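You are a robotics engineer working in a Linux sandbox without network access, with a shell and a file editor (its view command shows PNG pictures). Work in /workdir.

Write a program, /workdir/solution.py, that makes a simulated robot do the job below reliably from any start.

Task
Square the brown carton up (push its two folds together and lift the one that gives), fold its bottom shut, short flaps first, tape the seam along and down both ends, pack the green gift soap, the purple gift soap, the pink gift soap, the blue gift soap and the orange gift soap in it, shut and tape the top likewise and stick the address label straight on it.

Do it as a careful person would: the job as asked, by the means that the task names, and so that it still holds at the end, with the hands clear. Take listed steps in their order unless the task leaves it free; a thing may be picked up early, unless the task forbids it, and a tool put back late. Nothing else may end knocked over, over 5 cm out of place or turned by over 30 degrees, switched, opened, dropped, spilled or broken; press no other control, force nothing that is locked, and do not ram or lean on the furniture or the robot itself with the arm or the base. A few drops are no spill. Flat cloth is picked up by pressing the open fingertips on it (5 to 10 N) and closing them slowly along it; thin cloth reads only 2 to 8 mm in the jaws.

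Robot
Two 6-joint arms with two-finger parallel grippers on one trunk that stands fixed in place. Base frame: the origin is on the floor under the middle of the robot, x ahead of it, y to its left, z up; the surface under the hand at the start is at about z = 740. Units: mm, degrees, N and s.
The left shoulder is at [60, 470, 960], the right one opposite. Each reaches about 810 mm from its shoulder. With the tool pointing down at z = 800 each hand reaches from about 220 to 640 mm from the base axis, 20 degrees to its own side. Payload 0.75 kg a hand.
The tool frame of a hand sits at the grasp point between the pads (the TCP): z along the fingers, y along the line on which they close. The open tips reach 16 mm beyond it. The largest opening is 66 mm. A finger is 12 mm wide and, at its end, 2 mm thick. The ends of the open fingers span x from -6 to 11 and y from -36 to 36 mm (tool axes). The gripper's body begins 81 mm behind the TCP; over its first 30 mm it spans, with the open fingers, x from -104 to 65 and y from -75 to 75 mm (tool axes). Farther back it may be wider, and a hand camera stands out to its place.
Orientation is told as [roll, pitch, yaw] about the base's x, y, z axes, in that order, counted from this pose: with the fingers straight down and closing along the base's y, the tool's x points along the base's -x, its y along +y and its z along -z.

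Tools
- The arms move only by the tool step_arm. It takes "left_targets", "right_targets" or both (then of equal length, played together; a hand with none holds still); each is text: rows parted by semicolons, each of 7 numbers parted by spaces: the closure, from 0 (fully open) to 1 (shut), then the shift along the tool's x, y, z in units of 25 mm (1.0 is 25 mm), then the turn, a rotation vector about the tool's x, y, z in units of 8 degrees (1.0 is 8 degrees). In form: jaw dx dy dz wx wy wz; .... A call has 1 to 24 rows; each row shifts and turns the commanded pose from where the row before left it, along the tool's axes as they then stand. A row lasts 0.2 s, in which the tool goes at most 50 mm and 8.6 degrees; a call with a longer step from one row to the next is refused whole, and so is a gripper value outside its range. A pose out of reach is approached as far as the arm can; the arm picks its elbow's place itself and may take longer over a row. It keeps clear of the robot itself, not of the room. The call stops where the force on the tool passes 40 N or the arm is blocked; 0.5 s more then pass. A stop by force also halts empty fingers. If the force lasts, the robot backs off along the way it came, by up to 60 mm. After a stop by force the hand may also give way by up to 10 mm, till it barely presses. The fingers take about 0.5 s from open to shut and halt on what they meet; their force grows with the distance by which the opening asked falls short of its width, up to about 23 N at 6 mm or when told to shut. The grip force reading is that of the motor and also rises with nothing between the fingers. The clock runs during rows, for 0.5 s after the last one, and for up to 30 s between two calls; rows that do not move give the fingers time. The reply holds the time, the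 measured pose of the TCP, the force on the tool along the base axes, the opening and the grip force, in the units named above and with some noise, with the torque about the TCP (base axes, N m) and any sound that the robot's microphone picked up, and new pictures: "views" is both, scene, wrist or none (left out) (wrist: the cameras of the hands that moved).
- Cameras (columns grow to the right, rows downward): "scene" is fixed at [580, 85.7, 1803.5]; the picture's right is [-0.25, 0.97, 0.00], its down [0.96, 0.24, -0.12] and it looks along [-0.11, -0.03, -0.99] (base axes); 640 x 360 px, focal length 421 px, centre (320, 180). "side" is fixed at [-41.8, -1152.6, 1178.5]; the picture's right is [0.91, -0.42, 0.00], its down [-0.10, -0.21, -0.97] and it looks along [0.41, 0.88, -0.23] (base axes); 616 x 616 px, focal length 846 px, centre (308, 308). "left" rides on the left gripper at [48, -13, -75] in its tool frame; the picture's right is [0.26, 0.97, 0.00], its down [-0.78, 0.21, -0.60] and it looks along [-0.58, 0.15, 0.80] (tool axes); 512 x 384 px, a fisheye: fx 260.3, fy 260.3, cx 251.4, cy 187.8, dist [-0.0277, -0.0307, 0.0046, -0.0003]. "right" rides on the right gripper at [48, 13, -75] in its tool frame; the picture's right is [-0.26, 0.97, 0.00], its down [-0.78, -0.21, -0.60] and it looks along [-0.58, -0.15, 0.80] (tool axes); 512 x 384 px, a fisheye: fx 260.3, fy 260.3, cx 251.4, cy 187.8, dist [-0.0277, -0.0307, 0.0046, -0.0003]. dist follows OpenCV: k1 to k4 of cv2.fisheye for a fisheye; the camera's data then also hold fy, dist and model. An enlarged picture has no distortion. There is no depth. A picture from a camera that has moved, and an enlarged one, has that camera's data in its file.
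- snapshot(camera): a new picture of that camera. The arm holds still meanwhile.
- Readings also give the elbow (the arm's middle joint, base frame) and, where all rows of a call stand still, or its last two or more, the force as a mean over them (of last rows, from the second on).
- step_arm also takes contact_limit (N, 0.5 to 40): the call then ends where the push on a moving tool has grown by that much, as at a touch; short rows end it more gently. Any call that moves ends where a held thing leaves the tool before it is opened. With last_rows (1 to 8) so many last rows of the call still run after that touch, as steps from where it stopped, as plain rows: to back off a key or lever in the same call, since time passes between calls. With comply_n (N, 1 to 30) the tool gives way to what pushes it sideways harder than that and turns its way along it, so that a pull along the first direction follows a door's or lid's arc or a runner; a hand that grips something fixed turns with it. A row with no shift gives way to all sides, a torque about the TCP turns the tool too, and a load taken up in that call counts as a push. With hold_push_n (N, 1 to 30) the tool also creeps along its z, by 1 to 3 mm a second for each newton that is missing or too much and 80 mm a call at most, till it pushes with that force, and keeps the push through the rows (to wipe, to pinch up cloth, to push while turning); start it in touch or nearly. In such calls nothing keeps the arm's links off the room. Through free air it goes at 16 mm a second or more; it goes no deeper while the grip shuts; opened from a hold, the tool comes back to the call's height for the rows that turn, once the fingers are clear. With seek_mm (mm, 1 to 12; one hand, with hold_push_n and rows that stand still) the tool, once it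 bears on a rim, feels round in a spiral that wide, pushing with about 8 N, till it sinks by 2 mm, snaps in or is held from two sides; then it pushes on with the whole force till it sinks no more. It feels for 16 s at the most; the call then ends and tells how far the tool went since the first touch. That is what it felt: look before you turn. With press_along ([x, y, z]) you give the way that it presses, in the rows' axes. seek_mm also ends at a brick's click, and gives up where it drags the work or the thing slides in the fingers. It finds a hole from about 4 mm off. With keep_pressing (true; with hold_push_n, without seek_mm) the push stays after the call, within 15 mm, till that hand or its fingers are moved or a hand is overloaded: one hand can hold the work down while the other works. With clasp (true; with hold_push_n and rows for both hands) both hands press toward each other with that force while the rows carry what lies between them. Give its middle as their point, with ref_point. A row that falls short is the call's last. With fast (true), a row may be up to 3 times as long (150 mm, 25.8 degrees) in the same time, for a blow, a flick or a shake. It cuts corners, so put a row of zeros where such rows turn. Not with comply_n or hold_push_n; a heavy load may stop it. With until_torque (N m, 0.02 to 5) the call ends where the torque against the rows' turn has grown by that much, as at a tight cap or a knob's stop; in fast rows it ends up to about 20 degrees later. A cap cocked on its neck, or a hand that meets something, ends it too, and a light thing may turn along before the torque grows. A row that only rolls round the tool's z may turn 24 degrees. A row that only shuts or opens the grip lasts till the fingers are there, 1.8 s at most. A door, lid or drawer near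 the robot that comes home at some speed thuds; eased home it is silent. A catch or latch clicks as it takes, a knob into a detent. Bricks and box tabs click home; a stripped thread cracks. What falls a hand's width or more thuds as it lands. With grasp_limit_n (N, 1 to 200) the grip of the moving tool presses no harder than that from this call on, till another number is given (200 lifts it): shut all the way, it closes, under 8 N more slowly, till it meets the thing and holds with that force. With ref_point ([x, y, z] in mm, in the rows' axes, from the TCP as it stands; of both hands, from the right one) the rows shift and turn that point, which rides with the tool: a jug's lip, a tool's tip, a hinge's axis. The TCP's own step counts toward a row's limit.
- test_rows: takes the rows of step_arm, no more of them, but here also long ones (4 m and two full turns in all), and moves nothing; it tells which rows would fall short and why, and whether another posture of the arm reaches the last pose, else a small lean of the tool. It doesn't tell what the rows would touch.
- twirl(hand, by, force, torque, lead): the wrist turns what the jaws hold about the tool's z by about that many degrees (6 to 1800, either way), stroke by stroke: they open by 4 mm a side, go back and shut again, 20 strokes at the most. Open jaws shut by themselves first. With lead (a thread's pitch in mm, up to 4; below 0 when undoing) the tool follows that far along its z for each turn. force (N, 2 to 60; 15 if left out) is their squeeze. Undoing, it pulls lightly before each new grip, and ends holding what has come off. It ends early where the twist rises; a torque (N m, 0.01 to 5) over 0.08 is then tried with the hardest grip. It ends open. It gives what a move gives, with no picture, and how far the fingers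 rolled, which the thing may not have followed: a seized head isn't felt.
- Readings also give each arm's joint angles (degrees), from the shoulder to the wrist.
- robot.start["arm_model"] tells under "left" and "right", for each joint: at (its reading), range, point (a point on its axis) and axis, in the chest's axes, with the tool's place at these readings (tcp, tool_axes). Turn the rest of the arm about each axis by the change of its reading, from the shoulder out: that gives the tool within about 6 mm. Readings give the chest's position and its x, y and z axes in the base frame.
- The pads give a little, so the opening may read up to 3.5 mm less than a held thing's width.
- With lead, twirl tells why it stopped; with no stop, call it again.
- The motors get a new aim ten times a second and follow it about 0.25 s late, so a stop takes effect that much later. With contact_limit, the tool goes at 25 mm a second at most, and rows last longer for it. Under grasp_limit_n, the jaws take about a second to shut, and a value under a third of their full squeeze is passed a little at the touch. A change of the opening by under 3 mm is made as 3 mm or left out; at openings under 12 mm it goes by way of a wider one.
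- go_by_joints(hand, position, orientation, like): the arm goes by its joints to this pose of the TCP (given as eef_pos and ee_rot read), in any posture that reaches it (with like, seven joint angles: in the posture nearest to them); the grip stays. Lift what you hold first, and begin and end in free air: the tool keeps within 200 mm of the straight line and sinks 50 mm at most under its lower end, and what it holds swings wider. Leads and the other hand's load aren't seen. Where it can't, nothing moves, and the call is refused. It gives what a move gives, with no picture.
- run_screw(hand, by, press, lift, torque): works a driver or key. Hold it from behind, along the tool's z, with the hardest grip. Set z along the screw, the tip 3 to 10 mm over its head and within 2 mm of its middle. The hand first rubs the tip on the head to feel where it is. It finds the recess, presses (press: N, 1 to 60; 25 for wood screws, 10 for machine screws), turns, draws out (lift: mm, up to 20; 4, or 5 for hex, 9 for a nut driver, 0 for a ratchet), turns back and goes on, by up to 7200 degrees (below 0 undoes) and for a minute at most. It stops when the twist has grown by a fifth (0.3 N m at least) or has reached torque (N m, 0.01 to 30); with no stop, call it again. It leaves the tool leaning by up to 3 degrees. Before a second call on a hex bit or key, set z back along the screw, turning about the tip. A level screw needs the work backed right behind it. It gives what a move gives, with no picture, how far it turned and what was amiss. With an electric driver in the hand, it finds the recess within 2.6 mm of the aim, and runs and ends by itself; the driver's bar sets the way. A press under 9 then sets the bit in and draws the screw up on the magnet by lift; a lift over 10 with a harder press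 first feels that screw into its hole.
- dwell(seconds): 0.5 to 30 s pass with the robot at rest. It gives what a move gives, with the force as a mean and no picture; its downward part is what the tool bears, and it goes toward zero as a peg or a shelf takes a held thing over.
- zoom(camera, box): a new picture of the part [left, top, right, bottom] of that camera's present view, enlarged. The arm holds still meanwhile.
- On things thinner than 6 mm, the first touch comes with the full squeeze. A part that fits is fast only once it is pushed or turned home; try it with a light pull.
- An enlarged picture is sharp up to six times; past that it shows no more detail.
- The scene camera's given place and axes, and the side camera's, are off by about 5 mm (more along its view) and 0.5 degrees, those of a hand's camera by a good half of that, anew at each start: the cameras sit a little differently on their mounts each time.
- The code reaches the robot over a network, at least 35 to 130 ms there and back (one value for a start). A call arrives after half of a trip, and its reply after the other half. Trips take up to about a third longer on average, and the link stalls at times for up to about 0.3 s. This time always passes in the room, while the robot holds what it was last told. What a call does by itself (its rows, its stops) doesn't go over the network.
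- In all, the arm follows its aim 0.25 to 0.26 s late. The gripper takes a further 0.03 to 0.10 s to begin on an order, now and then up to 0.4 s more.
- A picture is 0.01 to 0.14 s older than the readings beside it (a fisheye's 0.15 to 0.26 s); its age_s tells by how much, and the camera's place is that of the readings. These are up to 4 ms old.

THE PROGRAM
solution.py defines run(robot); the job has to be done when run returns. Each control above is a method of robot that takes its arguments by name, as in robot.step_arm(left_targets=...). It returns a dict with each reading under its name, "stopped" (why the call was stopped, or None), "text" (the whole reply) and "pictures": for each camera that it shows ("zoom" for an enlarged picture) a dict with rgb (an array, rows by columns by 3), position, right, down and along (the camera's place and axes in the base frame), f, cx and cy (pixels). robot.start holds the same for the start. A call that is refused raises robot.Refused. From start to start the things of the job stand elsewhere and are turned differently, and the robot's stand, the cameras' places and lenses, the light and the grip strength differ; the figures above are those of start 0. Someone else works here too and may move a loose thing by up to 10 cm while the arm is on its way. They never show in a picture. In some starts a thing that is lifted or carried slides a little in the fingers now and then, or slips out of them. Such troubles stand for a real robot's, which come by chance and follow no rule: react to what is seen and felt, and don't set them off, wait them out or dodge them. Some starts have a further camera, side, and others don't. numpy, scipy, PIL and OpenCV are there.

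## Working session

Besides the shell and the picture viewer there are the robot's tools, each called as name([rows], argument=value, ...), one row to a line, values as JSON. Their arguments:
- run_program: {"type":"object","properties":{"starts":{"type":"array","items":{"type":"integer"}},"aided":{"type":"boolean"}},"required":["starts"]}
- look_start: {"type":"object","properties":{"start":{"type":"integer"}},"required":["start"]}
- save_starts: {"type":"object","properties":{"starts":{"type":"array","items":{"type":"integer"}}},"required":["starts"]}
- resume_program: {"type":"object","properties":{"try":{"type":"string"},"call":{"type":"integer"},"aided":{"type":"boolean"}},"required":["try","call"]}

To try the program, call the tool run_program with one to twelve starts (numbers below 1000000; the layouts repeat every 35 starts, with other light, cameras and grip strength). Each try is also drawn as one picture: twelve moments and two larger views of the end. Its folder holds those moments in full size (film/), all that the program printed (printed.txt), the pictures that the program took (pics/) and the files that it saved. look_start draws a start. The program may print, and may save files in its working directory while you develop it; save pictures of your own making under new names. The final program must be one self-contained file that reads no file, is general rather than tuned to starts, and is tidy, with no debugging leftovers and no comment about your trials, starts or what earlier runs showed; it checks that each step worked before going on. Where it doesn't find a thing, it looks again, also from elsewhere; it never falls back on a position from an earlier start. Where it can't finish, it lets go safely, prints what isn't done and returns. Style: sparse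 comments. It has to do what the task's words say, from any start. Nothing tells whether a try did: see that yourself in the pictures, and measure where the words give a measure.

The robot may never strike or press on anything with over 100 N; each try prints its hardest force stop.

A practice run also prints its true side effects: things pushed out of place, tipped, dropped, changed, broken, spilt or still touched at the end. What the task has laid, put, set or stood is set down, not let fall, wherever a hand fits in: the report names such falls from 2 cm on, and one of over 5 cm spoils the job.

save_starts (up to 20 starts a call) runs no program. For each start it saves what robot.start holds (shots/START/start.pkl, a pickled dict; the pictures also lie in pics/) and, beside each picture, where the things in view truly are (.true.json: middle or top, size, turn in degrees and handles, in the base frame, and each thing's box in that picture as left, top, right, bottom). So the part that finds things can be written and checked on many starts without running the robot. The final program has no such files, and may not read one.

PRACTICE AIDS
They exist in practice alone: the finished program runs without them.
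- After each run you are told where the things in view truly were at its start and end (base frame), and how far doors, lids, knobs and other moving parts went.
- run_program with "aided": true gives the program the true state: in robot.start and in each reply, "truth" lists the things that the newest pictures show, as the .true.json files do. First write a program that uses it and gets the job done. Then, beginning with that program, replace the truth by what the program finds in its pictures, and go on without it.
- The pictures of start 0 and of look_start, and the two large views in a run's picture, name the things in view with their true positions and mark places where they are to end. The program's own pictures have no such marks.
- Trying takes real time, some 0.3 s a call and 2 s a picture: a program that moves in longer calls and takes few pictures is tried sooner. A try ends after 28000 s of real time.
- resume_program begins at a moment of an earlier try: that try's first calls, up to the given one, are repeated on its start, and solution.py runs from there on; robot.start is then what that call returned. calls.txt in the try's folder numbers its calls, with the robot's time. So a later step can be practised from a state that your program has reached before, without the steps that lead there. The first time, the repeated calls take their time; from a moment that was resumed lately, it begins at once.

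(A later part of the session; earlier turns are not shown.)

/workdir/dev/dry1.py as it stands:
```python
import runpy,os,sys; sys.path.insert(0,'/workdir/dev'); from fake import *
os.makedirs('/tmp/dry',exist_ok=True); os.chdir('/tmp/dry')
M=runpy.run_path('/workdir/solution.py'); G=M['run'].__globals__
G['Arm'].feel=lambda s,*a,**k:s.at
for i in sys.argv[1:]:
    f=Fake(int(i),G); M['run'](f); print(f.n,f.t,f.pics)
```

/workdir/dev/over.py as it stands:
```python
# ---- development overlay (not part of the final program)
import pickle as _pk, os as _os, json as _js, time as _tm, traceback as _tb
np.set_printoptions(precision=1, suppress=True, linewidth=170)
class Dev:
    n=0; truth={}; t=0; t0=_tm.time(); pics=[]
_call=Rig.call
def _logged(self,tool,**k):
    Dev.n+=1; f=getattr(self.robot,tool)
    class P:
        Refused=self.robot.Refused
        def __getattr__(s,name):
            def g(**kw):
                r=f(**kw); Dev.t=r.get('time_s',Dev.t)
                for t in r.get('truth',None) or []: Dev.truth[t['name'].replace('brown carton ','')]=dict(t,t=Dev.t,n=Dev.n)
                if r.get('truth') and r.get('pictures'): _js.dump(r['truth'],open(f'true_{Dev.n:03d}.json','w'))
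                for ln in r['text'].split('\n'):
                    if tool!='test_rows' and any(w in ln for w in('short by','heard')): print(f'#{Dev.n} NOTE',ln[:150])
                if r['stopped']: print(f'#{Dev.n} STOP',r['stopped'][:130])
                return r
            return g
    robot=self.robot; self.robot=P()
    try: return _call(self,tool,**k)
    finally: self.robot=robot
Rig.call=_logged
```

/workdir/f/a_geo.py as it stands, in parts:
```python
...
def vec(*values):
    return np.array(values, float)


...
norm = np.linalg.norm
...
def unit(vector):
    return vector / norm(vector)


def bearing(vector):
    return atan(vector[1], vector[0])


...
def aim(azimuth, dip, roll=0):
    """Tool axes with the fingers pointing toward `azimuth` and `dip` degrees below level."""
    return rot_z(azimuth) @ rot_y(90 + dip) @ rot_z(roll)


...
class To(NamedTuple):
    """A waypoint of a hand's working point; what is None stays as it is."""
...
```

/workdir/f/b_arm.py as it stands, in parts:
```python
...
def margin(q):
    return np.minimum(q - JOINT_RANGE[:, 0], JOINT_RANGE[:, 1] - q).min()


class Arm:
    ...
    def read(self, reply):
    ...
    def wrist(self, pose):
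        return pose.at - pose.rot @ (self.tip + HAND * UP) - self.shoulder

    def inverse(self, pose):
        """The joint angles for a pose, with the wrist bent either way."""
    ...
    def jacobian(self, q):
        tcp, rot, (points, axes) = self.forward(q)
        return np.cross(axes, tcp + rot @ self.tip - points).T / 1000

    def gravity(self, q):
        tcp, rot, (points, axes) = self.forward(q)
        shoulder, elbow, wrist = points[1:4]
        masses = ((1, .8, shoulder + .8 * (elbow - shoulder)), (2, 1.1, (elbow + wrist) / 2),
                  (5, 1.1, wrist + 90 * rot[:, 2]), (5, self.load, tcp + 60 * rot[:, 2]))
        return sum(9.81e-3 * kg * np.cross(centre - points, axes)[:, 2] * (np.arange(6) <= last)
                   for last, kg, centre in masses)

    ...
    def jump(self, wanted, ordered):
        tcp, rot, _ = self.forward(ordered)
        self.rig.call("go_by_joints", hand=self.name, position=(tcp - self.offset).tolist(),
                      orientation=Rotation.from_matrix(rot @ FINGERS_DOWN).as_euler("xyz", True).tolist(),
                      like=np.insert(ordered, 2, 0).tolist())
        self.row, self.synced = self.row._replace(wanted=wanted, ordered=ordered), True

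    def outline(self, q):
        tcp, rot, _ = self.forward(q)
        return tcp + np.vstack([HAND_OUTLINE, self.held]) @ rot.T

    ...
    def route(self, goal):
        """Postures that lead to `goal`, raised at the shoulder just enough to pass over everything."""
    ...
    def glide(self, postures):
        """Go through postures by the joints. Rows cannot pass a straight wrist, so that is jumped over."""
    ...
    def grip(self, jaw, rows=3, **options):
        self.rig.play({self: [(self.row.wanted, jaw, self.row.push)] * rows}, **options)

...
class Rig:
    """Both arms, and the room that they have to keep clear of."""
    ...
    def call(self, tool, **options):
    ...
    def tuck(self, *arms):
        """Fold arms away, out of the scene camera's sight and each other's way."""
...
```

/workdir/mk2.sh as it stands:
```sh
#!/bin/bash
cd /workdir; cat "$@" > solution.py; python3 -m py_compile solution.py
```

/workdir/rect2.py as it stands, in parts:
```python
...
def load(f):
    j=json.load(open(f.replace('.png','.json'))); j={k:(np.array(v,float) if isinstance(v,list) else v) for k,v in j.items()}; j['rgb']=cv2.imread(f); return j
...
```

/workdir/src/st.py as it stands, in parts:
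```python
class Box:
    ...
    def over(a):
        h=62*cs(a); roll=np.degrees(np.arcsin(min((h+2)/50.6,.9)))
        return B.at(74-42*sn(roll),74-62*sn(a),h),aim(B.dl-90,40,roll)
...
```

```bash
cd /workdir; df -h . | tail -1; python3 - <<'E'
s=open('dev/over.py').read()
s=s.replace("""                if r.get('truth') and r.get('pictures'): _js.dump(r['truth'],open(f'true_{Dev.n:03d}.json','w'))
""","""                for cam,p in (r.get('pictures') or {}).items():
                    _os.makedirs('shot',exist_ok=True)
                    _pk.dump(dict({a:b for a,b in p.items() if a!='rgb'},png=cv2.imencode('.png',p['rgb'][...,::-1])[1],camera=kw.get('camera'),truth=r.get('truth'),tag=Dev.tag,meta=Dev.meta),open(f'shot/{Dev.n:04d}.pkl','wb'))
""").replace("pics=[]","tag=''; meta=None")
open('dev/over.py','w').write(s)
E
cat > dev/x2.py <<'E'
def zoom(rig,cams,cam,X,size):
    p=cams[cam]; Hh,W=p['rgb'].shape[:2]
    d=np.array(X)-p['position']; z=d@p['along']; c=vec(p['cx']+p['f']*(d@p['right'])/z,p['cy']+p['f']*(d@p['down'])/z)
    hh=min(size*p['f']/z/2,Hh/2); w=hh*W/Hh
    c=np.clip(c,[w,hh],[W-w,Hh-hh])
    return rig.call('zoom',camera=cam,box=[int(c[0]-w),int(c[1]-hh),int(c[0]+w),int(c[1]+hh)])['pictures']['zoom']
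def seen(p,cam):
    v=p.rot.T@unit(vec(*cam['position'])-p.at)
    return v[2]>-.45 if v[0]<0 else v[2]>-.6
def run(robot):
    rig=Rig(robot); cams=robot.start['pictures']; L,R=rig.arms; rng=np.random.default_rng(1)
    for a in rig.arms: a.jump(a.q,a.q)
    rig.tuck()
    for a in rig.arms:
        s=a.side; todo=[]
        while len(todo)<36:
            P=vec(rng.uniform(360,470),rng.uniform(-100,100),rng.uniform(840,930)); az=bearing(P-a.shoulder)
            p=To(P,aim(az+rng.uniform(-70,70),rng.uniform(0,85),rng.choice([0,0,0,90,-90,45,-45])),1)
            qs=[q for q in a.inverse(p) if margin(q)>8 and abs(q[4])>15 and norm(a.wrist(p))<560 and a.outline(q)[:,2].min()>800 and a.outline(q)[:,0].max()<540 and (a.outline(q)[a.outline(q)[:,0]<220,2]>860).all()]
            if qs and (seen(p,cams['scene']) or (rng.random()<.35 and seen(p,cams['side']))): todo.append((p,qs[rng.integers(len(qs))]))
        q=a.q
        while todo:
            p,q=todo.pop(int(np.argmin([np.abs(k[1]-q).max()+60*(k[1][4]*q[4]<0) for k in todo])))
            try: a.row=a.row._replace(jaw=1); a.glide(a.route(q)); a.grip(1,2)
            except Trouble as t: print(t); continue
            Dev.meta=dict(arm=a.name,at=a.at,rot=a.rot,q=a.q,slack=a.row.slack)
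            for c in ('scene','side'):
                if seen(p,cams[c]): zoom(rig,cams,c,a.at,150)
        rig.tuck(a)
    print(Dev.t,_tm.time()-Dev.t0)
E
./mk2.sh f/a_geo.py f/b_arm.py dev/over.py dev/x2.py; python3 dev/dry1.py 30 5 13 22 2 9
```

```text
/dev/vda        252G  2.8G   79G   4% /
333.70000000000005 2.848033905029297
254 333.70000000000005 85
339.50000000000017 5.805846691131592
262 339.50000000000017 97
359.1000000000003 8.597389459609985
257 359.1000000000003 88
334.40000000000015 11.361321210861206
255 334.40000000000015 91
339.90000000000015 14.125848770141602
261 339.90000000000015 92
354.2000000000003 17.16989231109619
261 354.2000000000003 91
```

run_program(starts=[30,5,13,22,2,9], aided=true)

```text
start 30: the program ran to its end; ended at 321 s after 254 calls; force stops 0; side effects: none; picture: runs/105_start30/film.png
truly, at the start (base frame, mm): brown carton middle [351.0, 55.0, 742.0], turned -100.0 degrees; green gift soap middle [346.0, 420.0, 764.0], turned -103.0 degrees; brown carton inside top [312.0, 62.0, 818.0], turned -100.0 degrees; purple gift soap middle [316.0, 314.0, 764.0], turned -110.0 degrees; pink gift soap middle [428.0, 397.0, 764.0], turned -108.0 degrees; blue gift soap middle [397.0, 291.0, 764.0], turned -101.0 degrees; orange gift soap middle [494.0, 321.0, 764.0], turned -104.0 degrees; address label middle [329.0, -418.0, 824.0], turned -88.0 degrees; brown carton back wall middle [325.0, -92.0, 751.0], turned to 178.0 degrees (shut 90.0, open 0.0); brown carton back top flap middle [408.0, -107.0, 751.0], turned to 0.0 degrees (shut 90.0, open 0.0); brown carton left wall middle [357.0, 90.0, 748.0], turned to 2.0 degrees (shut 90.0, open 0.0); brown carton right wall middle [319.0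, -127.0, 744.0], turned to 2.0 degrees (shut 90.0, open 0.0); brown carton front top flap middle [433.0, 41.0, 742.0], turned to 0.0 degrees (shut 90.0, open 0.0); brown carton back bottom flap middle [242.0, -78.0, 751.0], turned to 0.0 degrees (shut 90.0, open 0.0); brown carton left top flap middle [436.0, 76.0, 748.0], turned to 0.0 degrees (shut 90.0, open 0.0); brown carton right top flap middle [398.0, -141.0, 744.0], turned to -0.0 degrees (shut 90.0, open 0.0)
truly, at the end (base frame, mm): brown carton middle [351.0, 55.0, 742.0], turned -100.0 degrees; green gift soap middle [346.0, 420.0, 764.0], turned -103.0 degrees; brown carton inside top [312.0, 62.0, 818.0], turned -100.0 degrees; purple gift soap middle [316.0, 314.0, 764.0], turned -110.0 degrees; pink gift soap middle [428.0, 397.0, 764.0], turned -108.0 degrees; blue gift soap middle [397.0, 291.0, 764.0], turned -101.0 degrees; orange gift soap middle [494.0, 321.0, 764.0], turned -104.0 degrees; address label middle [329.0, -418.0, 824.0], turned -88.0 degrees
truly, parts that move: brown carton back wall turns from 90 (shut) to 0 (open) degrees: 178 at the start, 178 to 178 on the way, 178 at the end; brown carton back top flap turns from 90 (shut) to 0 (open) degrees: 0 at the start, 0 to 0 on the way, 0 at the end; brown carton left wall turns from 90 (shut) to 0 (open) degrees: 2 at the start, 2 to 2 on the way, 2 at the end; brown carton right wall turns from 90 (shut) to 0 (open) degrees: 2 at the start, 2 to 2 on the way, 2 at the end; brown carton front top flap turns from 90 (shut) to 0 (open) degrees: 0 at the start, 0 to 0 on the way, 0 at the end; brown carton back bottom flap turns from 90 (shut) to 0 (open) degrees: 0 at the start, 0 to 0 on the way, 0 at the end; brown carton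 left top flap turns from 90 (shut) to 0 (open) degrees: 0 at the start, 0 to 0 on the way, 0 at the end; brown carton right top flap turns from 90 (shut) to 0 (open) degrees: -0 at the start, -0 to -0 on the way, -0 at the end
321.5 361.3564398288727

start 5: the program ran to its end; ended at 345 s after 262 calls; force stops 0; side effects: none; picture: runs/105_start5/film.png
truly, at the start (base frame, mm): brown carton middle [496.0, 58.0, 742.0], turned -104.0 degrees; green gift soap middle [394.0, 383.0, 764.0], turned -72.0 degrees; brown carton inside top [457.0, 68.0, 818.0], turned -104.0 degrees; purple gift soap middle [423.0, 276.0, 764.0], turned -79.0 degrees; pink gift soap middle [476.0, 405.0, 764.0], turned -77.0 degrees; blue gift soap middle [505.0, 299.0, 764.0], turned -70.0 degrees; orange gift soap middle [572.0, 374.0, 764.0], turned -73.0 degrees; address label middle [421.0, -417.0, 824.0], turned -90.0 degrees; brown carton back bottom flap middle [377.0, -66.0, 751.0], turned to 0.0 degrees (shut 90.0, open 0.0); brown carton right bottom flap middle [372.0, -101.0, 744.0], turned to -0.0 degrees (shut 90.0, open 0.0); brown carton back wall middle [459.0, -87.0, 751.0], turned to 178.0 degrees (shut 90.0, open 0.0); brown carton front bottom flap middle [414.0, 79.0, 742.0], turned to 0.0 degrees (shut 90.0, open 0.0); soap board middle [490.0, 352.0, 744.0], turned -75.0 degrees; brown carton left bottom flap middle [427.0, 112.0, 748.0], turned to 0.0 degrees (shut 90.0, open 0.0); brown carton left wall middle [504.0, 92.0, 748.0], turned to 2.0 degrees (shut 90.0, open 0.0); brown carton back top flap middle [540.0, -108.0, 751.0], turned to 0.0 degrees (shut 90.0, open 0.0)
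truly, at the end (base frame, mm): brown carton middle [496.0, 58.0, 742.0], turned -104.0 degrees; green gift soap middle [394.0, 383.0, 764.0], turned -72.0 degrees; brown carton inside top [457.0, 68.0, 818.0], turned -104.0 degrees; purple gift soap middle [423.0, 276.0, 764.0], turned -79.0 degrees; pink gift soap middle [476.0, 405.0, 764.0], turned -77.0 degrees; blue gift soap middle [505.0, 299.0, 764.0], turned -70.0 degrees; orange gift soap middle [572.0, 374.0, 764.0], turned -73.0 degrees; address label middle [421.0, -417.0, 824.0], turned -90.0 degrees
truly, parts that move: brown carton back bottom flap turns from 90 (shut) to 0 (open) degrees: 0 at the start, 0 to 0 on the way, 0 at the end; brown carton right bottom flap turns from 90 (shut) to 0 (open) degrees: -0 at the start, -0 to -0 on the way, -0 at the end; brown carton back wall turns from 90 (shut) to 0 (open) degrees: 178 at the start, 178 to 178 on the way, 178 at the end; brown carton front bottom flap turns from 90 (shut) to 0 (open) degrees: 0 at the start, 0 to 0 on the way, 0 at the end; brown carton left bottom flap turns from 90 (shut) to 0 (open) degrees: 0 at the start, 0 to 0 on the way, 0 at the end; brown carton left wall turns from 90 (shut) to 0 (open) degrees: 2 at the start, 2 to 2 on the way, 2 at the end; brown carton back top flap turns from 90 (shut) to 0 (open) degrees: 0 at the start, 0 to 0 on the way, 0 at the end; brown carton left top flap turns from 90 (shut) to 0 (open) degrees: 0 at the start, 0 to 0 on the way, 0 at the end
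345.0 377.0564103126526

start 13: the program ran to its end; ended at 354 s after 257 calls; force stops 0; side effects: none; picture: runs/105_start13/film.png
truly, at the start (base frame, mm): green gift soap middle [378.0, 288.0, 764.0], turned -82.0 degrees; brown carton inside top [368.0, -6.0, 818.0], turned -96.0 degrees; purple gift soap middle [389.0, 178.0, 764.0], turned -89.0 degrees; pink gift soap middle [463.0, 296.0, 764.0], turned -87.0 degrees; blue gift soap middle [473.0, 186.0, 764.0], turned -80.0 degrees; orange gift soap middle [553.0, 249.0, 764.0], turned -83.0 degrees; address label middle [368.0, -500.0, 824.0], turned -89.0 degrees; brown carton back bottom flap middle [308.0, -150.0, 751.0], turned to 0.0 degrees (shut 90.0, open 0.0); brown carton right bottom flap middle [308.0, -186.0, 744.0], turned to -0.0 degrees (shut 90.0, open 0.0); brown carton front bottom flap middle [324.0, -1.0, 742.0], turned to 0.0 degrees (shut 90.0, open 0.0); brown carton back wall middle [391.0, -160.0, 751.0], turned to 178.0 degrees (shut 90.0, open 0.0); brown carton left bottom flap middle [332.0, 33.0, 748.0], turned to 0.0 degrees (shut 90.0, open 0.0); brown carton left wall middle [411.0, 24.0, 748.0], turned to 2.0 degrees (shut 90.0, open 0.0); brown carton back top flap middle [474.0, -169.0, 751.0], turned to 0.0 degrees (shut 90.0, open 0.0); soap board middle [468.0, 241.0, 744.0], turned -85.0 degrees; brown carton front top flap middle [491.0, -20.0, 742.0], turned to 0.0 degrees (shut 90.0, open 0.0)
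truly, at the end (base frame, mm): brown carton middle [407.0, -11.0, 742.0], turned -96.0 degrees; green gift soap middle [378.0, 288.0, 764.0], turned -82.0 degrees; brown carton inside top [368.0, -6.0, 818.0], turned -96.0 degrees; purple gift soap middle [389.0, 178.0, 764.0], turned -89.0 degrees; pink gift soap middle [463.0, 296.0, 764.0], turned -87.0 degrees; blue gift soap middle [473.0, 186.0, 764.0], turned -80.0 degrees; orange gift soap middle [553.0, 249.0, 764.0], turned -83.0 degrees; address label middle [368.0, -500.0, 824.0], turned -89.0 degrees
truly, parts that move: brown carton back bottom flap turns from 90 (shut) to 0 (open) degrees: 0 at the start, 0 to 0 on the way, 0 at the end; brown carton right bottom flap turns from 90 (shut) to 0 (open) degrees: -0 at the start, -0 to -0 on the way, -0 at the end; brown carton front bottom flap turns from 90 (shut) to 0 (open) degrees: 0 at the start, 0 to 0 on the way, 0 at the end; brown carton back wall turns from 90 (shut) to 0 (open) degrees: 178 at the start, 178 to 178 on the way, 178 at the end; brown carton left bottom flap turns from 90 (shut) to 0 (open) degrees: 0 at the start, 0 to 0 on the way, 0 at the end; brown carton left wall turns from 90 (shut) to 0 (open) degrees: 2 at the start, 2 to 2 on the way, 2 at the end; brown carton back top flap turns from 90 (shut) to 0 (open) degrees: 0 at the start, 0 to 0 on the way, 0 at the end; brown carton front top flap turns from 90 (shut) to 0 (open) degrees: 0 at the start, 0 to 0 on the way, 0 at the end
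354.1 387.1862359046936

start 22: the program ran to its end; ended at 338 s after 255 calls; force stops 0; side effects: none; picture: runs/105_start22/film.png
truly, at the start (base frame, mm): brown carton middle [441.0, 105.0, 742.0], turned -68.0 degrees; green gift soap middle [533.0, 450.0, 764.0], turned -75.0 degrees; brown carton inside top [404.0, 90.0, 818.0], turned -68.0 degrees; purple gift soap middle [557.0, 342.0, 764.0], turned -82.0 degrees; pink gift soap middle [616.0, 468.0, 764.0], turned -80.0 degrees; blue gift soap middle [640.0, 360.0, 764.0], turned -73.0 degrees; orange gift soap middle [711.0, 432.0, 764.0], turned -76.0 degrees; address label middle [419.0, -387.0, 824.0], turned -90.0 degrees; brown carton front bottom flap middle [363.0, 73.0, 742.0], turned to 0.0 degrees (shut 90.0, open 0.0); brown carton left bottom flap middle [353.0, 107.0, 748.0], turned to 0.0 degrees (shut 90.0, open 0.0); brown carton back bottom flap middle [420.0, -66.0, 751.0], turned to 0.0 degrees (shut 90.0, open 0.0); brown carton left wall middle [427.0, 137.0, 748.0], turned to 2.0 degrees (shut 90.0, open 0.0); brown carton back wall middle [498.0, -34.0, 751.0], turned to 178.0 degrees (shut 90.0, open 0.0); brown carton front top flap middle [518.0, 137.0, 742.0], turned to 0.0 degrees (shut 90.0, open 0.0); brown carton left top flap middle [501.0, 168.0, 748.0], turned to 0.0 degrees (shut 90.0, open 0.0); brown carton back top flap middle [575.0, -2.0, 751.0], turned to 0.0 degrees (shut 90.0, open 0.0)
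truly, at the end (base frame, mm): brown carton middle [441.0, 105.0, 742.0], turned -68.0 degrees; green gift soap middle [533.0, 450.0, 764.0], turned -75.0 degrees; brown carton inside top [404.0, 90.0, 818.0], turned -68.0 degrees; purple gift soap middle [557.0, 342.0, 764.0], turned -82.0 degrees; pink gift soap middle [616.0, 468.0, 764.0], turned -80.0 degrees; blue gift soap middle [640.0, 360.0, 764.0], turned -73.0 degrees; orange gift soap middle [711.0, 432.0, 764.0], turned -76.0 degrees; address label middle [419.0, -387.0, 824.0], turned -90.0 degrees
truly, parts that move: brown carton front bottom flap turns from 90 (shut) to 0 (open) degrees: 0 at the start, 0 to 0 on the way, 0 at the end; brown carton left bottom flap turns from 90 (shut) to 0 (open) degrees: 0 at the start, 0 to 0 on the way, 0 at the end; brown carton back bottom flap turns from 90 (shut) to 0 (open) degrees: 0 at the start, 0 to 0 on the way, 0 at the end; brown carton left wall turns from 90 (shut) to 0 (open) degrees: 2 at the start, 2 to 2 on the way, 2 at the end; brown carton back wall turns from 90 (shut) to 0 (open) degrees: 178 at the start, 178 to 178 on the way, 178 at the end; brown carton front top flap turns from 90 (shut) to 0 (open) degrees: 0 at the start, 0 to 0 on the way, 0 at the end; brown carton left top flap turns from 90 (shut) to 0 (open) degrees: 0 at the start, 0 to 0 on the way, 0 at the end; brown carton back top flap turns from 90 (shut) to 0 (open) degrees: 0 at the start, 0 to 0 on the way, 0 at the end
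338.4 372.6745436191559

start 2: the program ran to its end; ended at 355 s after 261 calls; force stops 0; side effects: none; picture: runs/105_start2/film.png
truly, at the start (base frame, mm): brown carton middle [445.0, 83.0, 742.0], turned -113.0 degrees; green gift soap middle [426.0, 421.0, 764.0], turned -81.0 degrees; brown carton inside top [409.0, 99.0, 818.0], turned -113.0 degrees; purple gift soap middle [437.0, 312.0, 764.0], turned -88.0 degrees; pink gift soap middle [510.0, 431.0, 764.0], turned -86.0 degrees; blue gift soap middle [522.0, 321.0, 764.0], turned -79.0 degrees; orange gift soap middle [601.0, 385.0, 764.0], turned -82.0 degrees; address label middle [410.0, -429.0, 824.0], turned -92.0 degrees; brown carton back bottom flap middle [309.0, -21.0, 751.0], turned to 0.0 degrees (shut 90.0, open 0.0); brown carton back wall middle [386.0, -54.0, 751.0], turned to 178.0 degrees (shut 90.0, open 0.0); brown carton right bottom flap middle [299.0, -55.0, 744.0], turned to -0.0 degrees (shut 90.0, open 0.0); brown carton back top flap middle [463.0, -87.0, 751.0], turned to 0.0 degrees (shut 90.0, open 0.0); brown carton front bottom flap middle [368.0, 117.0, 742.0], turned to 0.0 degrees (shut 90.0, open 0.0); brown carton left bottom flap middle [386.0, 147.0, 748.0], turned to 0.0 degrees (shut 90.0, open 0.0); brown carton left wall middle [459.0, 116.0, 748.0], turned to 2.0 degrees (shut 90.0, open 0.0); brown carton front top flap middle [522.0, 50.0, 742.0], turned to 0.0 degrees (shut 90.0, open 0.0)
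truly, at the end (base frame, mm): brown carton middle [445.0, 83.0, 742.0], turned -113.0 degrees; green gift soap middle [426.0, 421.0, 764.0], turned -81.0 degrees; brown carton inside top [409.0, 99.0, 818.0], turned -113.0 degrees; purple gift soap middle [437.0, 312.0, 764.0], turned -88.0 degrees; pink gift soap middle [510.0, 431.0, 764.0], turned -86.0 degrees; blue gift soap middle [522.0, 321.0, 764.0], turned -79.0 degrees; orange gift soap middle [601.0, 385.0, 764.0], turned -82.0 degrees; address label middle [410.0, -429.0, 824.0], turned -92.0 degrees
truly, parts that move: brown carton back bottom flap turns from 90 (shut) to 0 (open) degrees: 0 at the start, 0 to 0 on the way, 0 at the end; brown carton back wall turns from 90 (shut) to 0 (open) degrees: 178 at the start, 178 to 178 on the way, 178 at the end; brown carton right bottom flap turns from 90 (shut) to 0 (open) degrees: -0 at the start, -0 to -0 on the way, -0 at the end; brown carton back top flap turns from 90 (shut) to 0 (open) degrees: 0 at the start, 0 to 0 on the way, 0 at the end; brown carton front bottom flap turns from 90 (shut) to 0 (open) degrees: 0 at the start, 0 to 0 on the way, 0 at the end; brown carton left bottom flap turns from 90 (shut) to 0 (open) degrees: 0 at the start, 0 to 0 on the way, 0 at the end; brown carton left wall turns from 90 (shut) to 0 (open) degrees: 2 at the start, 2 to 2 on the way, 2 at the end; brown carton front top flap turns from 90 (shut) to 0 (open) degrees: 0 at the start, 0 to 0 on the way, 0 at the end
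355.1 383.93960785865784

start 9: the program ran to its end; ended at 350 s after 261 calls; force stops 0; side effects: none; picture: runs/105_start9/film.png
truly, at the start (base frame, mm): brown carton middle [451.0, 45.0, 742.0], turned -80.0 degrees; green gift soap middle [569.0, 422.0, 764.0], turned -177.0 degrees; brown carton inside top [412.0, 38.0, 818.0], turned -80.0 degrees; purple gift soap middle [459.0, 421.0, 764.0], turned 176.0 degrees; pink gift soap middle [569.0, 337.0, 764.0], turned 178.0 degrees; blue gift soap middle [459.0, 336.0, 764.0], turned -175.0 degrees; orange gift soap middle [514.0, 252.0, 764.0], turned -178.0 degrees; address label middle [423.0, -426.0, 824.0], turned -90.0 degrees; brown carton left bottom flap middle [366.0, 66.0, 748.0], turned to 0.0 degrees (shut 90.0, open 0.0); brown carton front bottom flap middle [369.0, 31.0, 742.0], turned to 0.0 degrees (shut 90.0, open 0.0); brown carton left wall middle [445.0, 80.0, 748.0], turned to 2.0 degrees (shut 90.0, open 0.0); brown carton back bottom flap middle [394.0, -117.0, 751.0], turned to 0.0 degrees (shut 90.0, open 0.0); brown carton back wall middle [477.0, -103.0, 751.0], turned to 178.0 degrees (shut 90.0, open 0.0); brown carton right bottom flap middle [404.0, -151.0, 744.0], turned to -0.0 degrees (shut 90.0, open 0.0); brown carton left top flap middle [524.0, 94.0, 748.0], turned to 0.0 degrees (shut 90.0, open 0.0); brown carton front top flap middle [534.0, 60.0, 742.0], turned to 0.0 degrees (shut 90.0, open 0.0)
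truly, at the end (base frame, mm): brown carton middle [451.0, 45.0, 742.0], turned -80.0 degrees; green gift soap middle [569.0, 422.0, 764.0], turned -177.0 degrees; brown carton inside top [412.0, 38.0, 818.0], turned -80.0 degrees; purple gift soap middle [459.0, 421.0, 764.0], turned 176.0 degrees; pink gift soap middle [569.0, 337.0, 764.0], turned 178.0 degrees; blue gift soap middle [459.0, 336.0, 764.0], turned -175.0 degrees; orange gift soap middle [514.0, 252.0, 764.0], turned -178.0 degrees; address label middle [423.0, -426.0, 824.0], turned -90.0 degrees
truly, parts that move: brown carton left bottom flap turns from 90 (shut) to 0 (open) degrees: 0 at the start, 0 to 0 on the way, 0 at the end; brown carton front bottom flap turns from 90 (shut) to 0 (open) degrees: 0 at the start, 0 to 0 on the way, 0 at the end; brown carton left wall turns from 90 (shut) to 0 (open) degrees: 2 at the start, 2 to 2 on the way, 2 at the end; brown carton back bottom flap turns from 90 (shut) to 0 (open) degrees: 0 at the start, 0 to 0 on the way, 0 at the end; brown carton back wall turns from 90 (shut) to 0 (open) degrees: 178 at the start, 178 to 178 on the way, 178 at the end; brown carton right bottom flap turns from 90 (shut) to 0 (open) degrees: -0 at the start, -0 to -0 on the way, -0 at the end; brown carton left top flap turns from 90 (shut) to 0 (open) degrees: 0 at the start, 0 to 0 on the way, 0 at the end; brown carton front top flap turns from 90 (shut) to 0 (open) degrees: 0 at the start, 0 to 0 on the way, 0 at the end
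350.1 382.9010820388794
```

```bash
cd /workdir; cat > f/c_pic.py <<'E'
# ---------------------------------------------------------------------------------------- pictures

class Picture:
    def __init__(self, data):
        self.rgb = np.asarray(data["rgb"]).astype(np.float32)
        self.place = vec(*data["position"])
        self.axes = np.array([data[name] for name in ("right", "down", "along")], float)
        self.focal, self.centre = data["f"], vec(data["cx"], data["cy"])

    def pixel(self, points):
        local = (points - self.place) @ self.axes.T
        return self.centre + self.focal * local[..., :2] / local[..., 2:]

    def scale(self, point):
        """Pixels to the millimetre."""
        return self.focal / ((point - self.place) @ self.axes[2])

    def point(self, pixels, z):
        rays = (pixels - self.centre) / self.focal @ self.axes[:2] + self.axes[2]
        return self.place + rays * (z - self.place[2]) / rays[..., 2:]


def polygon(corners, shape):
    mask = np.zeros(shape, np.uint8)
    cv2.fillConvexPoly(mask, cv2.convexHull(np.round(corners * 16).astype(np.int32)), 255, cv2.LINE_AA, 4)
    return mask.astype(np.float32) / 255


def find_fingertips(picture, at, rot):
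    """The pixel of the shut fingers' tip, looked for round its expected place, and its contrast."""
    def wedge(length, grow):
        sections = ((grow, 5 + grow, 2 + grow), (-length, 5 + .35 * length + grow, 2 + .52 * length + grow))
        corners = [(a * x, b * y, z) for z, x, y in sections for a in (-1, 1) for b in (-1, 1)]
        return polygon(picture.pixel(at + np.array(corners) @ rot.T) - expected + half, (2 * half + 1,) * 2)

    expected, scale = picture.pixel(at), picture.scale(at)
    half, span = int(34 * scale), int(40 * scale)
    inner, outer = wedge(20, 0), wedge(20, 3.5) * (1 - wedge(40, 0))
    inner *= 1 - wedge(40, -3.5)
    size = 2 * (half + span) + 1
    light = np.log(cv2.getRectSubPix(picture.rgb[..., 0], (size, size), tuple(expected)) + 25)
    contrast = cv2.matchTemplate(light, outer / outer.sum() - inner / inner.sum(), cv2.TM_CCORR)
    _, best, _, place = cv2.minMaxLoc(contrast)
    return expected + vec(*place) - span, best


E
cat > dev/ld.py <<'E'
import sys,glob,pickle,numpy as np,cv2
def code(*names):
    G={}
    exec(compile(''.join(open('/workdir/f/'+n).read() for n in names),'sol','exec'),G); return G
def shot(f):
    d=pickle.load(open(f,'rb')); d['rgb']=cv2.imdecode(d['png'],1)[...,::-1].copy(); d['file']=f; return d
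def sheet(ims,cols,out='/workdir/v/a.png'):
    h=max(i.shape[0] for i in ims); w=max(i.shape[1] for i in ims); ims=[cv2.copyMakeBorder(i,0,h-i.shape[0],0,w-i.shape[1],0) for i in ims]
    while len(ims)%cols: ims.append(ims[0]*0)
    cv2.imwrite(out,np.vstack([np.hstack(ims[i:i+cols]) for i in range(0,len(ims),cols)])[...,::-1])
np.set_printoptions(precision=1,suppress=True,linewidth=170)
E
cat > dev/tips2.py <<'E'
from ld import *
globals().update(code('a_geo.py','b_arm.py','c_pic.py'))
out={}
for d in sorted(glob.glob('/workdir/runs/105_*')):
    obs=[]; ims=[]
    for f in sorted(glob.glob(d+'/shot/*.pkl')):
        s=shot(f); p=Picture(s); m=s['meta']; u,c=find_fingertips(p,m['at'],m['rot'])
        obs.append(dict(m,u=u,c=c,cam=s['camera'],pic=(p.place,p.axes,p.focal,p.centre)))
        k=1.5/p.scale(m['at']); im=cv2.warpAffine(s['rgb'],np.array([[k,0,40-u[0]*k],[0,k,40-u[1]*k]]),(80,80)); cv2.circle(im,(40,40),1,(0,255,0),-1); cv2.putText(im,'%.1f'%c,(0,10),0,.35,(255,255,0)); ims.append(im)
    out[d]=obs
    if d.endswith('t13'): sheet(ims,16)
pickle.dump(out,open('/tmp/tips.pkl','wb'))
E
cd dev; python3 tips2.py
```

```text
(no output)
```

View /workdir/v/a.png

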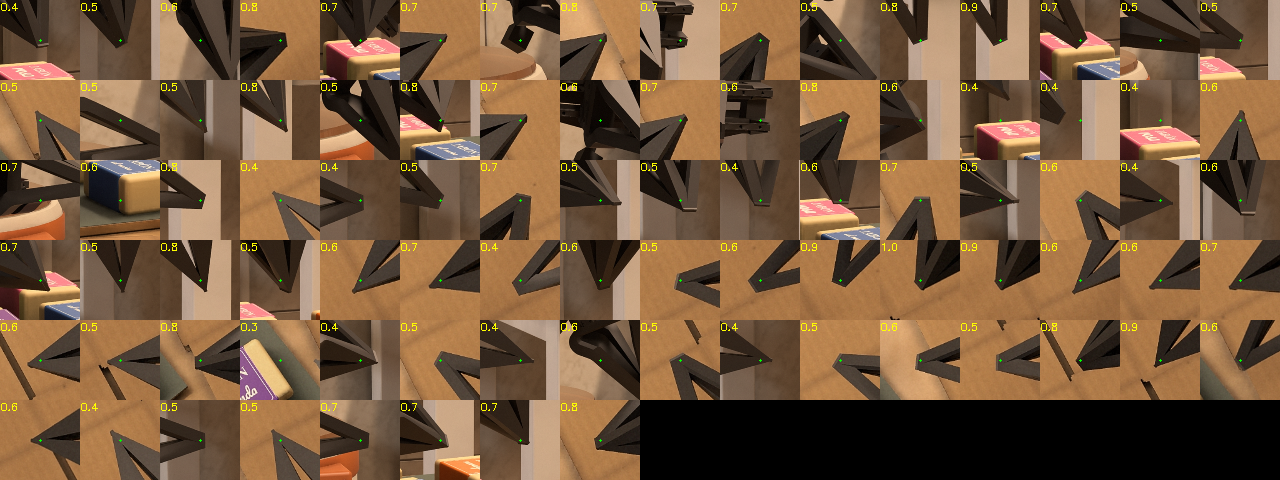

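```bash
cd /workdir/dev; cat > tips3.py <<'E'
from ld import *
globals().update(code('a_geo.py','b_arm.py','c_pic.py'))
S=[s for s in map(shot,sorted(glob.glob('/workdir/runs/105_*/shot/*.pkl'))) if s['camera']=='scene']
def view(s): return s['meta']['rot'].T@unit(vec(*s['position'])-s['meta']['at'])
ims=[]
for key in (lambda v:v[0],lambda v:-v[0],lambda v:v[1],lambda v:-v[1]):
  for s in sorted(S,key=lambda s:-key(view(s)))[:4]:
    p=Picture(s); m=s['meta']; u,c=find_fingertips(p,m['at'],m['rot']); v=view(s); R=m['rot']
    a=R[:,1] if abs(v[0])>abs(v[1]) else R[:,0]
    g=np.mgrid[-40:14:.2,-27:27:.2]; X=m['at']+g[0][...,None]*R[:,2]+g[1][...,None]*a; uv=(p.pixel(X)+u-p.pixel(m['at'])).astype(np.float32)
    im=cv2.remap(s['rgb'],uv[...,0],uv[...,1],cv2.INTER_CUBIC); im=(255*(im/255.)**.7).astype(np.uint8)
    im[::50,::3]=(0,255,0); im[::3,35::50]=(0,255,0); cv2.putText(im,str(v),(0,262),0,.45,(255,255,255)); ims.append(im)
sheet(ims[0:4]+ims[8:12]+ims[4:6]+ims[12:14],6)
E
python3 tips3.py
```

```text
(no output)
```

View /workdir/v/a.png

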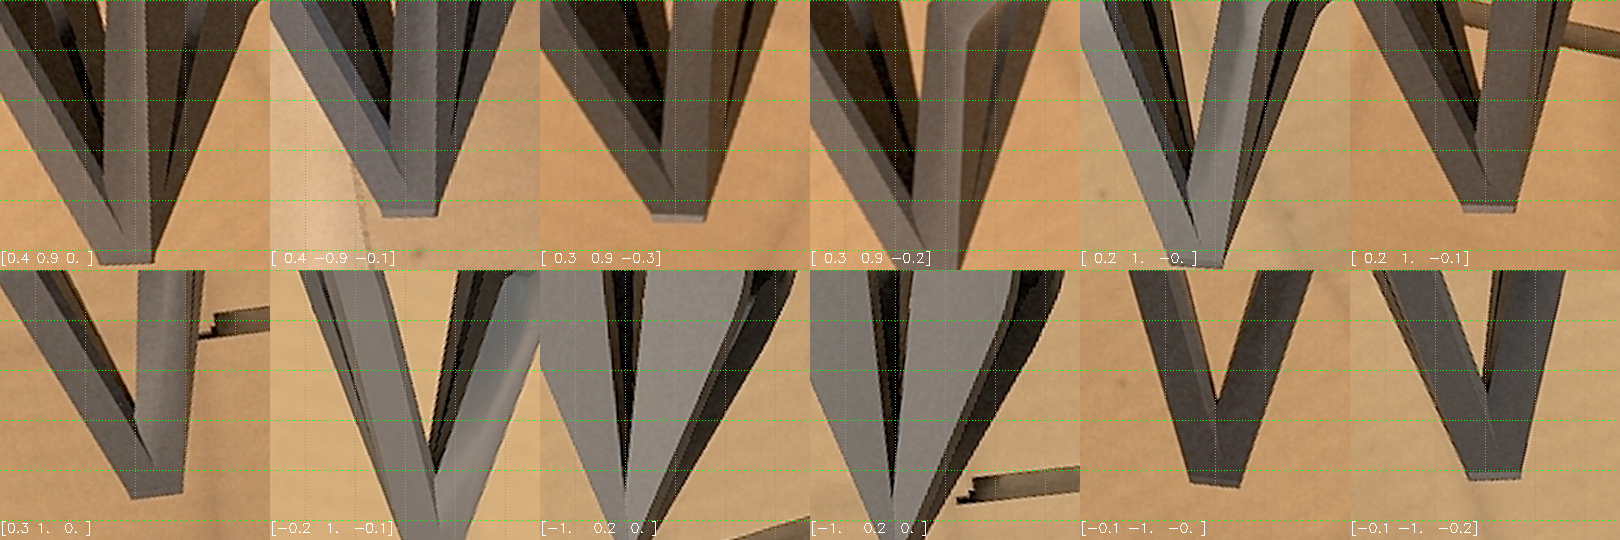

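```bash
cd /workdir; python3 - <<'E'
s=open('f/c_pic.py').read()
a=s.index('def find_fingertips')
s=s[:a]+'''def find_fingertips(picture, at, rot):
    """The pixel of the shut fingers' tip, dark on wood or card, and how well it matches (up to 1)."""
    def wedge(length, grow):
        sections = ((grow, 5, 1.5), (-length, 5 + .35 * length, 1.5 + .48 * length))
        corners = [(a * (x + grow), b * max(y + grow, 0), z) for z, x, y in sections for a in (-1, 1) for b in (-1, 1)]
        return polygon(picture.pixel(at + np.array(corners) @ rot.T) - expected + half, (2 * half + 1,) * 2)

    expected, scale = picture.pixel(at), picture.scale(at)
    half, span = int(30 * scale), int(45 * scale)
    inner, outer = wedge(16, 0) * (1 - wedge(40, -4)), wedge(16, 3) * (1 - wedge(40, 0))
    warmth = cv2.getRectSubPix(picture.rgb @ np.float32([1, 0, -.8]), (2 * (half + span) + 1,) * 2, tuple(expected))
    low, high = np.percentile(warmth, [3, 80])
    behind = np.clip((warmth - low) / (high - low) * 4 - 1.5, 0, 1).astype(np.float32)
    match = cv2.matchTemplate(behind, outer / outer.sum() - inner / inner.sum(), cv2.TM_CCORR)
    _, best, _, place = cv2.minMaxLoc(match)
    return expected + vec(*place) - span, best


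'''
open('f/c_pic.py','w').write(s)
E
cd dev; python3 tips2.py
```

```text
(no output)
```

View /workdir/v/a.png

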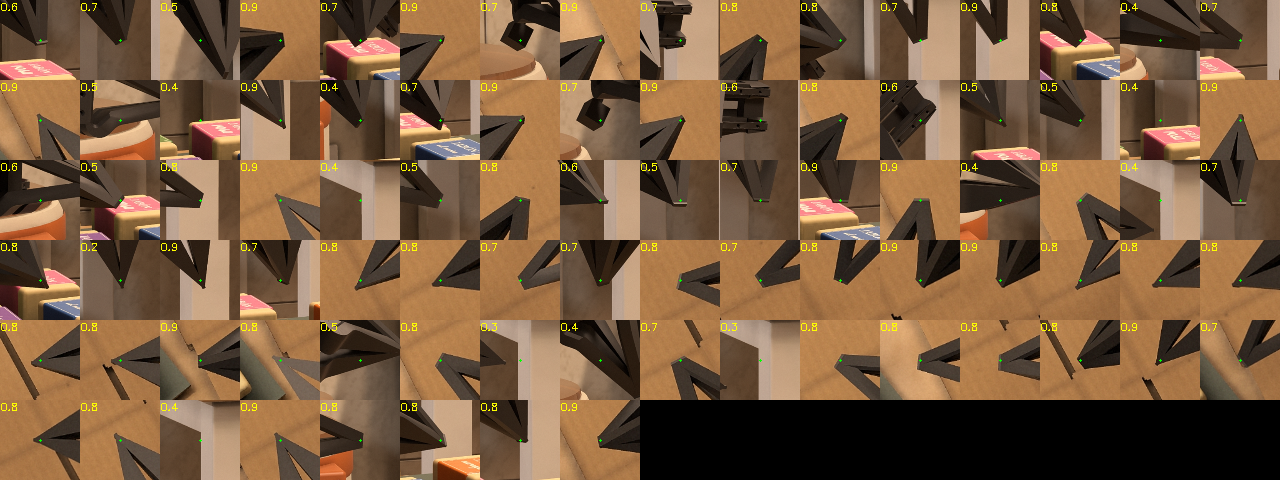

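```bash
cd /workdir/dev; cat > fit1.py <<'E'
from ld import *
G=code('a_geo.py','b_arm.py','c_pic.py'); globals().update(G)
class Rg:
    class robot: start=pickle.load(open('/workdir/shots/20/start.pkl','rb'))
AR={h:Arm(Rg,h) for h in ('left','right')}
D=pickle.load(open('/tmp/tips.pkl','rb')); rows=[]
NS=len(D); PS=12+2*8; NG=3+5*3
A=[];b=[];info=[]
for si,(d,obs) in enumerate(D.items()):
    for o in obs:
        if o['c']<(.62 if o['cam']=='scene' else .68): continue
        a=AR[o['arm']]; place,axes,f,cen=o['pic']; X=o['at']; L=(X-place)@axes.T
        res=(o['u']-cen-f*L[:2]/L[2])*L[2]/f
        P=np.array([axes[0]-L[0]/L[2]*axes[2],axes[1]-L[1]/L[2]*axes[2]])
        J=a.jacobian(o['q'])[:,:5]*1000*np.pi/180; g=a.gravity(o['q'])[:5]; M=np.zeros((3,NS*PS+NG)); k=si*PS
        c=k+(0 if o['cam']=='scene' else 6); M[:,c:c+3]=np.eye(3); M[:,c+3:c+6]=np.cross(np.eye(3),X-place).T*np.pi/180
        c=k+12+8*(o['arm']=='right'); M[:,c:c+5]=J; M[:,c+5:c+8]=o['rot']
        c=NS*PS; M[:,c:c+3]=o['rot']; M[:,c+3:c+8]=J*g; M[:,c+8:c+13]=J*np.tanh(g/.1); M[:,c+13:c+18]=J*o['slack'][:5]
        A.append(P@M); b.append(res); info.append((si,o['arm'],o['cam']))
A=np.array(A); b=np.array(b)
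def fit(off=2.,tool=1e-3,comp=1,play=1,back=1,show=False):
    sig=np.r_[np.tile(np.r_[[6]*3,[.5]*3,[6]*3,[.5]*3,np.tile(np.r_[np.ones(5)*off,[tool]*3],2)],NS),[3]*3,np.array([.1,.1,.1,1,1])*comp,[play]*5,[back]*5]+1e-6
    w=np.ones(len(b))
    for it in range(15):
        W=(A*w[:,None,None]).reshape(-1,len(sig)); x=np.linalg.solve(W.T@W+np.diag(1/sig**2),W.T@(b*w[:,None]).ravel())
        r=norm(A@x-b,axis=1); w=1/np.sqrt(1+(r/2.5)**2)
    sc=np.array([i[2]=='scene' for i in info])
    print(f'off {off} tool {tool} comp {comp} play {play} back {back}: scene med {np.median(r[sc]):.1f} p90 {np.percentile(r[sc],90):.1f} side med {np.median(r[~sc]):.1f} p80 {np.percentile(r[~sc],80):.1f}',sc.sum(),(~sc).sum())
    if show:
        for si in range(NS): k=si*PS; print(list(D)[si][-7:],x[k:k+3],x[k+3:k+6],'L',x[k+12:k+20],'R',x[k+20:k+28])
        c=NS*PS; np.set_printoptions(precision=2); print('tip',x[c:c+3],'comp',x[c+3:c+8],'play',x[c+8:c+13],'back',x[c+13:]); np.set_printoptions(precision=1)
fit(np.array([1,1,1,0,0]),0,0,0,0); fit(np.array([1,1,1,0,0]),0,1,1,1); fit(2,0,0,0,0); fit(2,0,1,0,0); fit(2,0,0,1,0); fit(2,0,1,1,1,True); fit(2,5,1,1,1,True)
E
python3 fit1.py
```

```text
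off [1 1 1 0 0] tool 0 comp 0 play 0 back 0: scene med 3.5 p90 11.0 side med 6.6 p80 26.7 238 119
off [1 1 1 0 0] tool 0 comp 1 play 1 back 1: scene med 3.7 p90 11.1 side med 6.3 p80 26.3 238 119
off 2 tool 0 comp 0 play 0 back 0: scene med 0.8 p90 1.8 side med 1.3 p80 18.8 238 119
off 2 tool 0 comp 1 play 0 back 0: scene med 0.8 p90 1.8 side med 1.3 p80 18.9 238 119
off 2 tool 0 comp 0 play 1 back 0: scene med 0.8 p90 1.8 side med 1.3 p80 18.8 238 119
off 2 tool 0 comp 1 play 1 back 1: scene med 0.8 p90 1.8 side med 1.3 p80 18.9 238 119
start13 [ 0.8  5.4 -0.4] [0.1 0.1 0.1] L [ 0.6 -0.4  0.  -0.4 -2.  -0.  -0.   0. ] R [ 2.   0.3 -0.7 -6.1 -0.2  0.  -0.  -0. ]
_start2 [-3.6  0.8 -0.1] [-0.1  0.7 -0.1] L [-0.  -0.5  0.4  1.  -0.   0.   0.  -0. ] R [-0.1 -0.  -0.1 -1.   1.9  0.  -0.  -0. ]
start22 [ 3.6  0.8 -3.1] [-0.1 -0.3 -0.3] L [ 1.   0.3 -0.1 -2.4 -0.  -0.   0.  -0. ] R [ 0.5  0.   0.1 -1.4 -0.2  0.   0.   0. ]
start30 [-5.1  0.   3.4] [0.4 0.2 0.3] L [ 0.5 -0.4  0.2  0.3 -2.   0.  -0.   0. ] R [-0.3 -0.1 -0.4 -0.7  1.   0.   0.   0. ]
_start5 [ 0.2 -2.8  1.2] [0.2 0.6 0.6] L [ 1.5  0.3 -0.4 -3.4  1.1  0.   0.   0. ] R [ 0.1  0.1 -0.1 -1.3  2.3 -0.   0.  -0. ]
_start9 [-6.9 -0.2  4.4] [0.1 0.2 0.2] L [-1.6 -0.2  0.5  3.6 -2.4 -0.  -0.  -0. ] R [-1.9 -0.2  0.2  3.3 -1.3 -0.  -0.   0. ]
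tip [ 2.96 -0.08 -2.99] comp [ 0.    0.01 -0.02 -0.17 -0.18] play [ 0.   -0.15 -0.11 -0.03  0.05] back [ 0.    0.03 -0.01  0.02  0.04]
off 2 tool 5 comp 1 play 1 back 1: scene med 0.8 p90 1.6 side med 1.1 p80 18.9 238 119
start13 [-1.3  8.1  0.9] [0.2 0.1 0.3] L [ 0.8 -0.1 -0.7 -0.3 -2.   0.1 -0.8  1.2] R [ 1.7  0.2 -0.2 -6.1 -0.3  0.8 -0.5 -2.2]
_start2 [-3.6  0.5 -0.3] [-0.   0.6 -0. ] L [ 0.  -0.5  0.4  1.  -0.   0.6  0.3 -0.6] R [-0.   0.  -0.1 -1.   1.9  0.6  0.1 -0.8]
start22 [ 3.   0.9 -2.4] [-0.1 -0.3 -0.4] L [ 1.   0.4 -0.1 -2.4 -0.   0.4  0.1 -0.7] R [ 0.5  0.   0.1 -1.4 -0.2  0.8  0.5 -0.2]
start30 [-5.8  0.3  3.6] [0.4 0.3 0.4] L [ 0.4 -0.2 -0.   0.4 -2.   0.7 -0.2  0.3] R [-0.5  0.  -0.4 -0.7  1.   0.7  0.3 -0.5]
_start5 [ 0.1 -2.4  1.7] [0.2 0.7 0.5] L [ 1.6  0.3 -0.5 -3.5  1.1  0.8  0.7 -0.4] R [ 0.1  0.  -0.1 -1.2  2.3  0.2  0.2 -0.6]
_start9 [-6.  -0.5  4.2] [0.1 0.2 0.1] L [-1.6 -0.2  0.7  3.8 -2.5  0.4 -0.7 -1.7] R [-1.7 -0.1  0.3  3.3 -1.3  0.3 -0.1 -0.6]
tip [ 2.41 -0.1  -2.43] comp [ 0.    0.   -0.03 -0.17 -0.14] play [ 0.   -0.04 -0.13 -0.05 -0.  ] back [ 0.    0.03 -0.    0.02  0.03]
```

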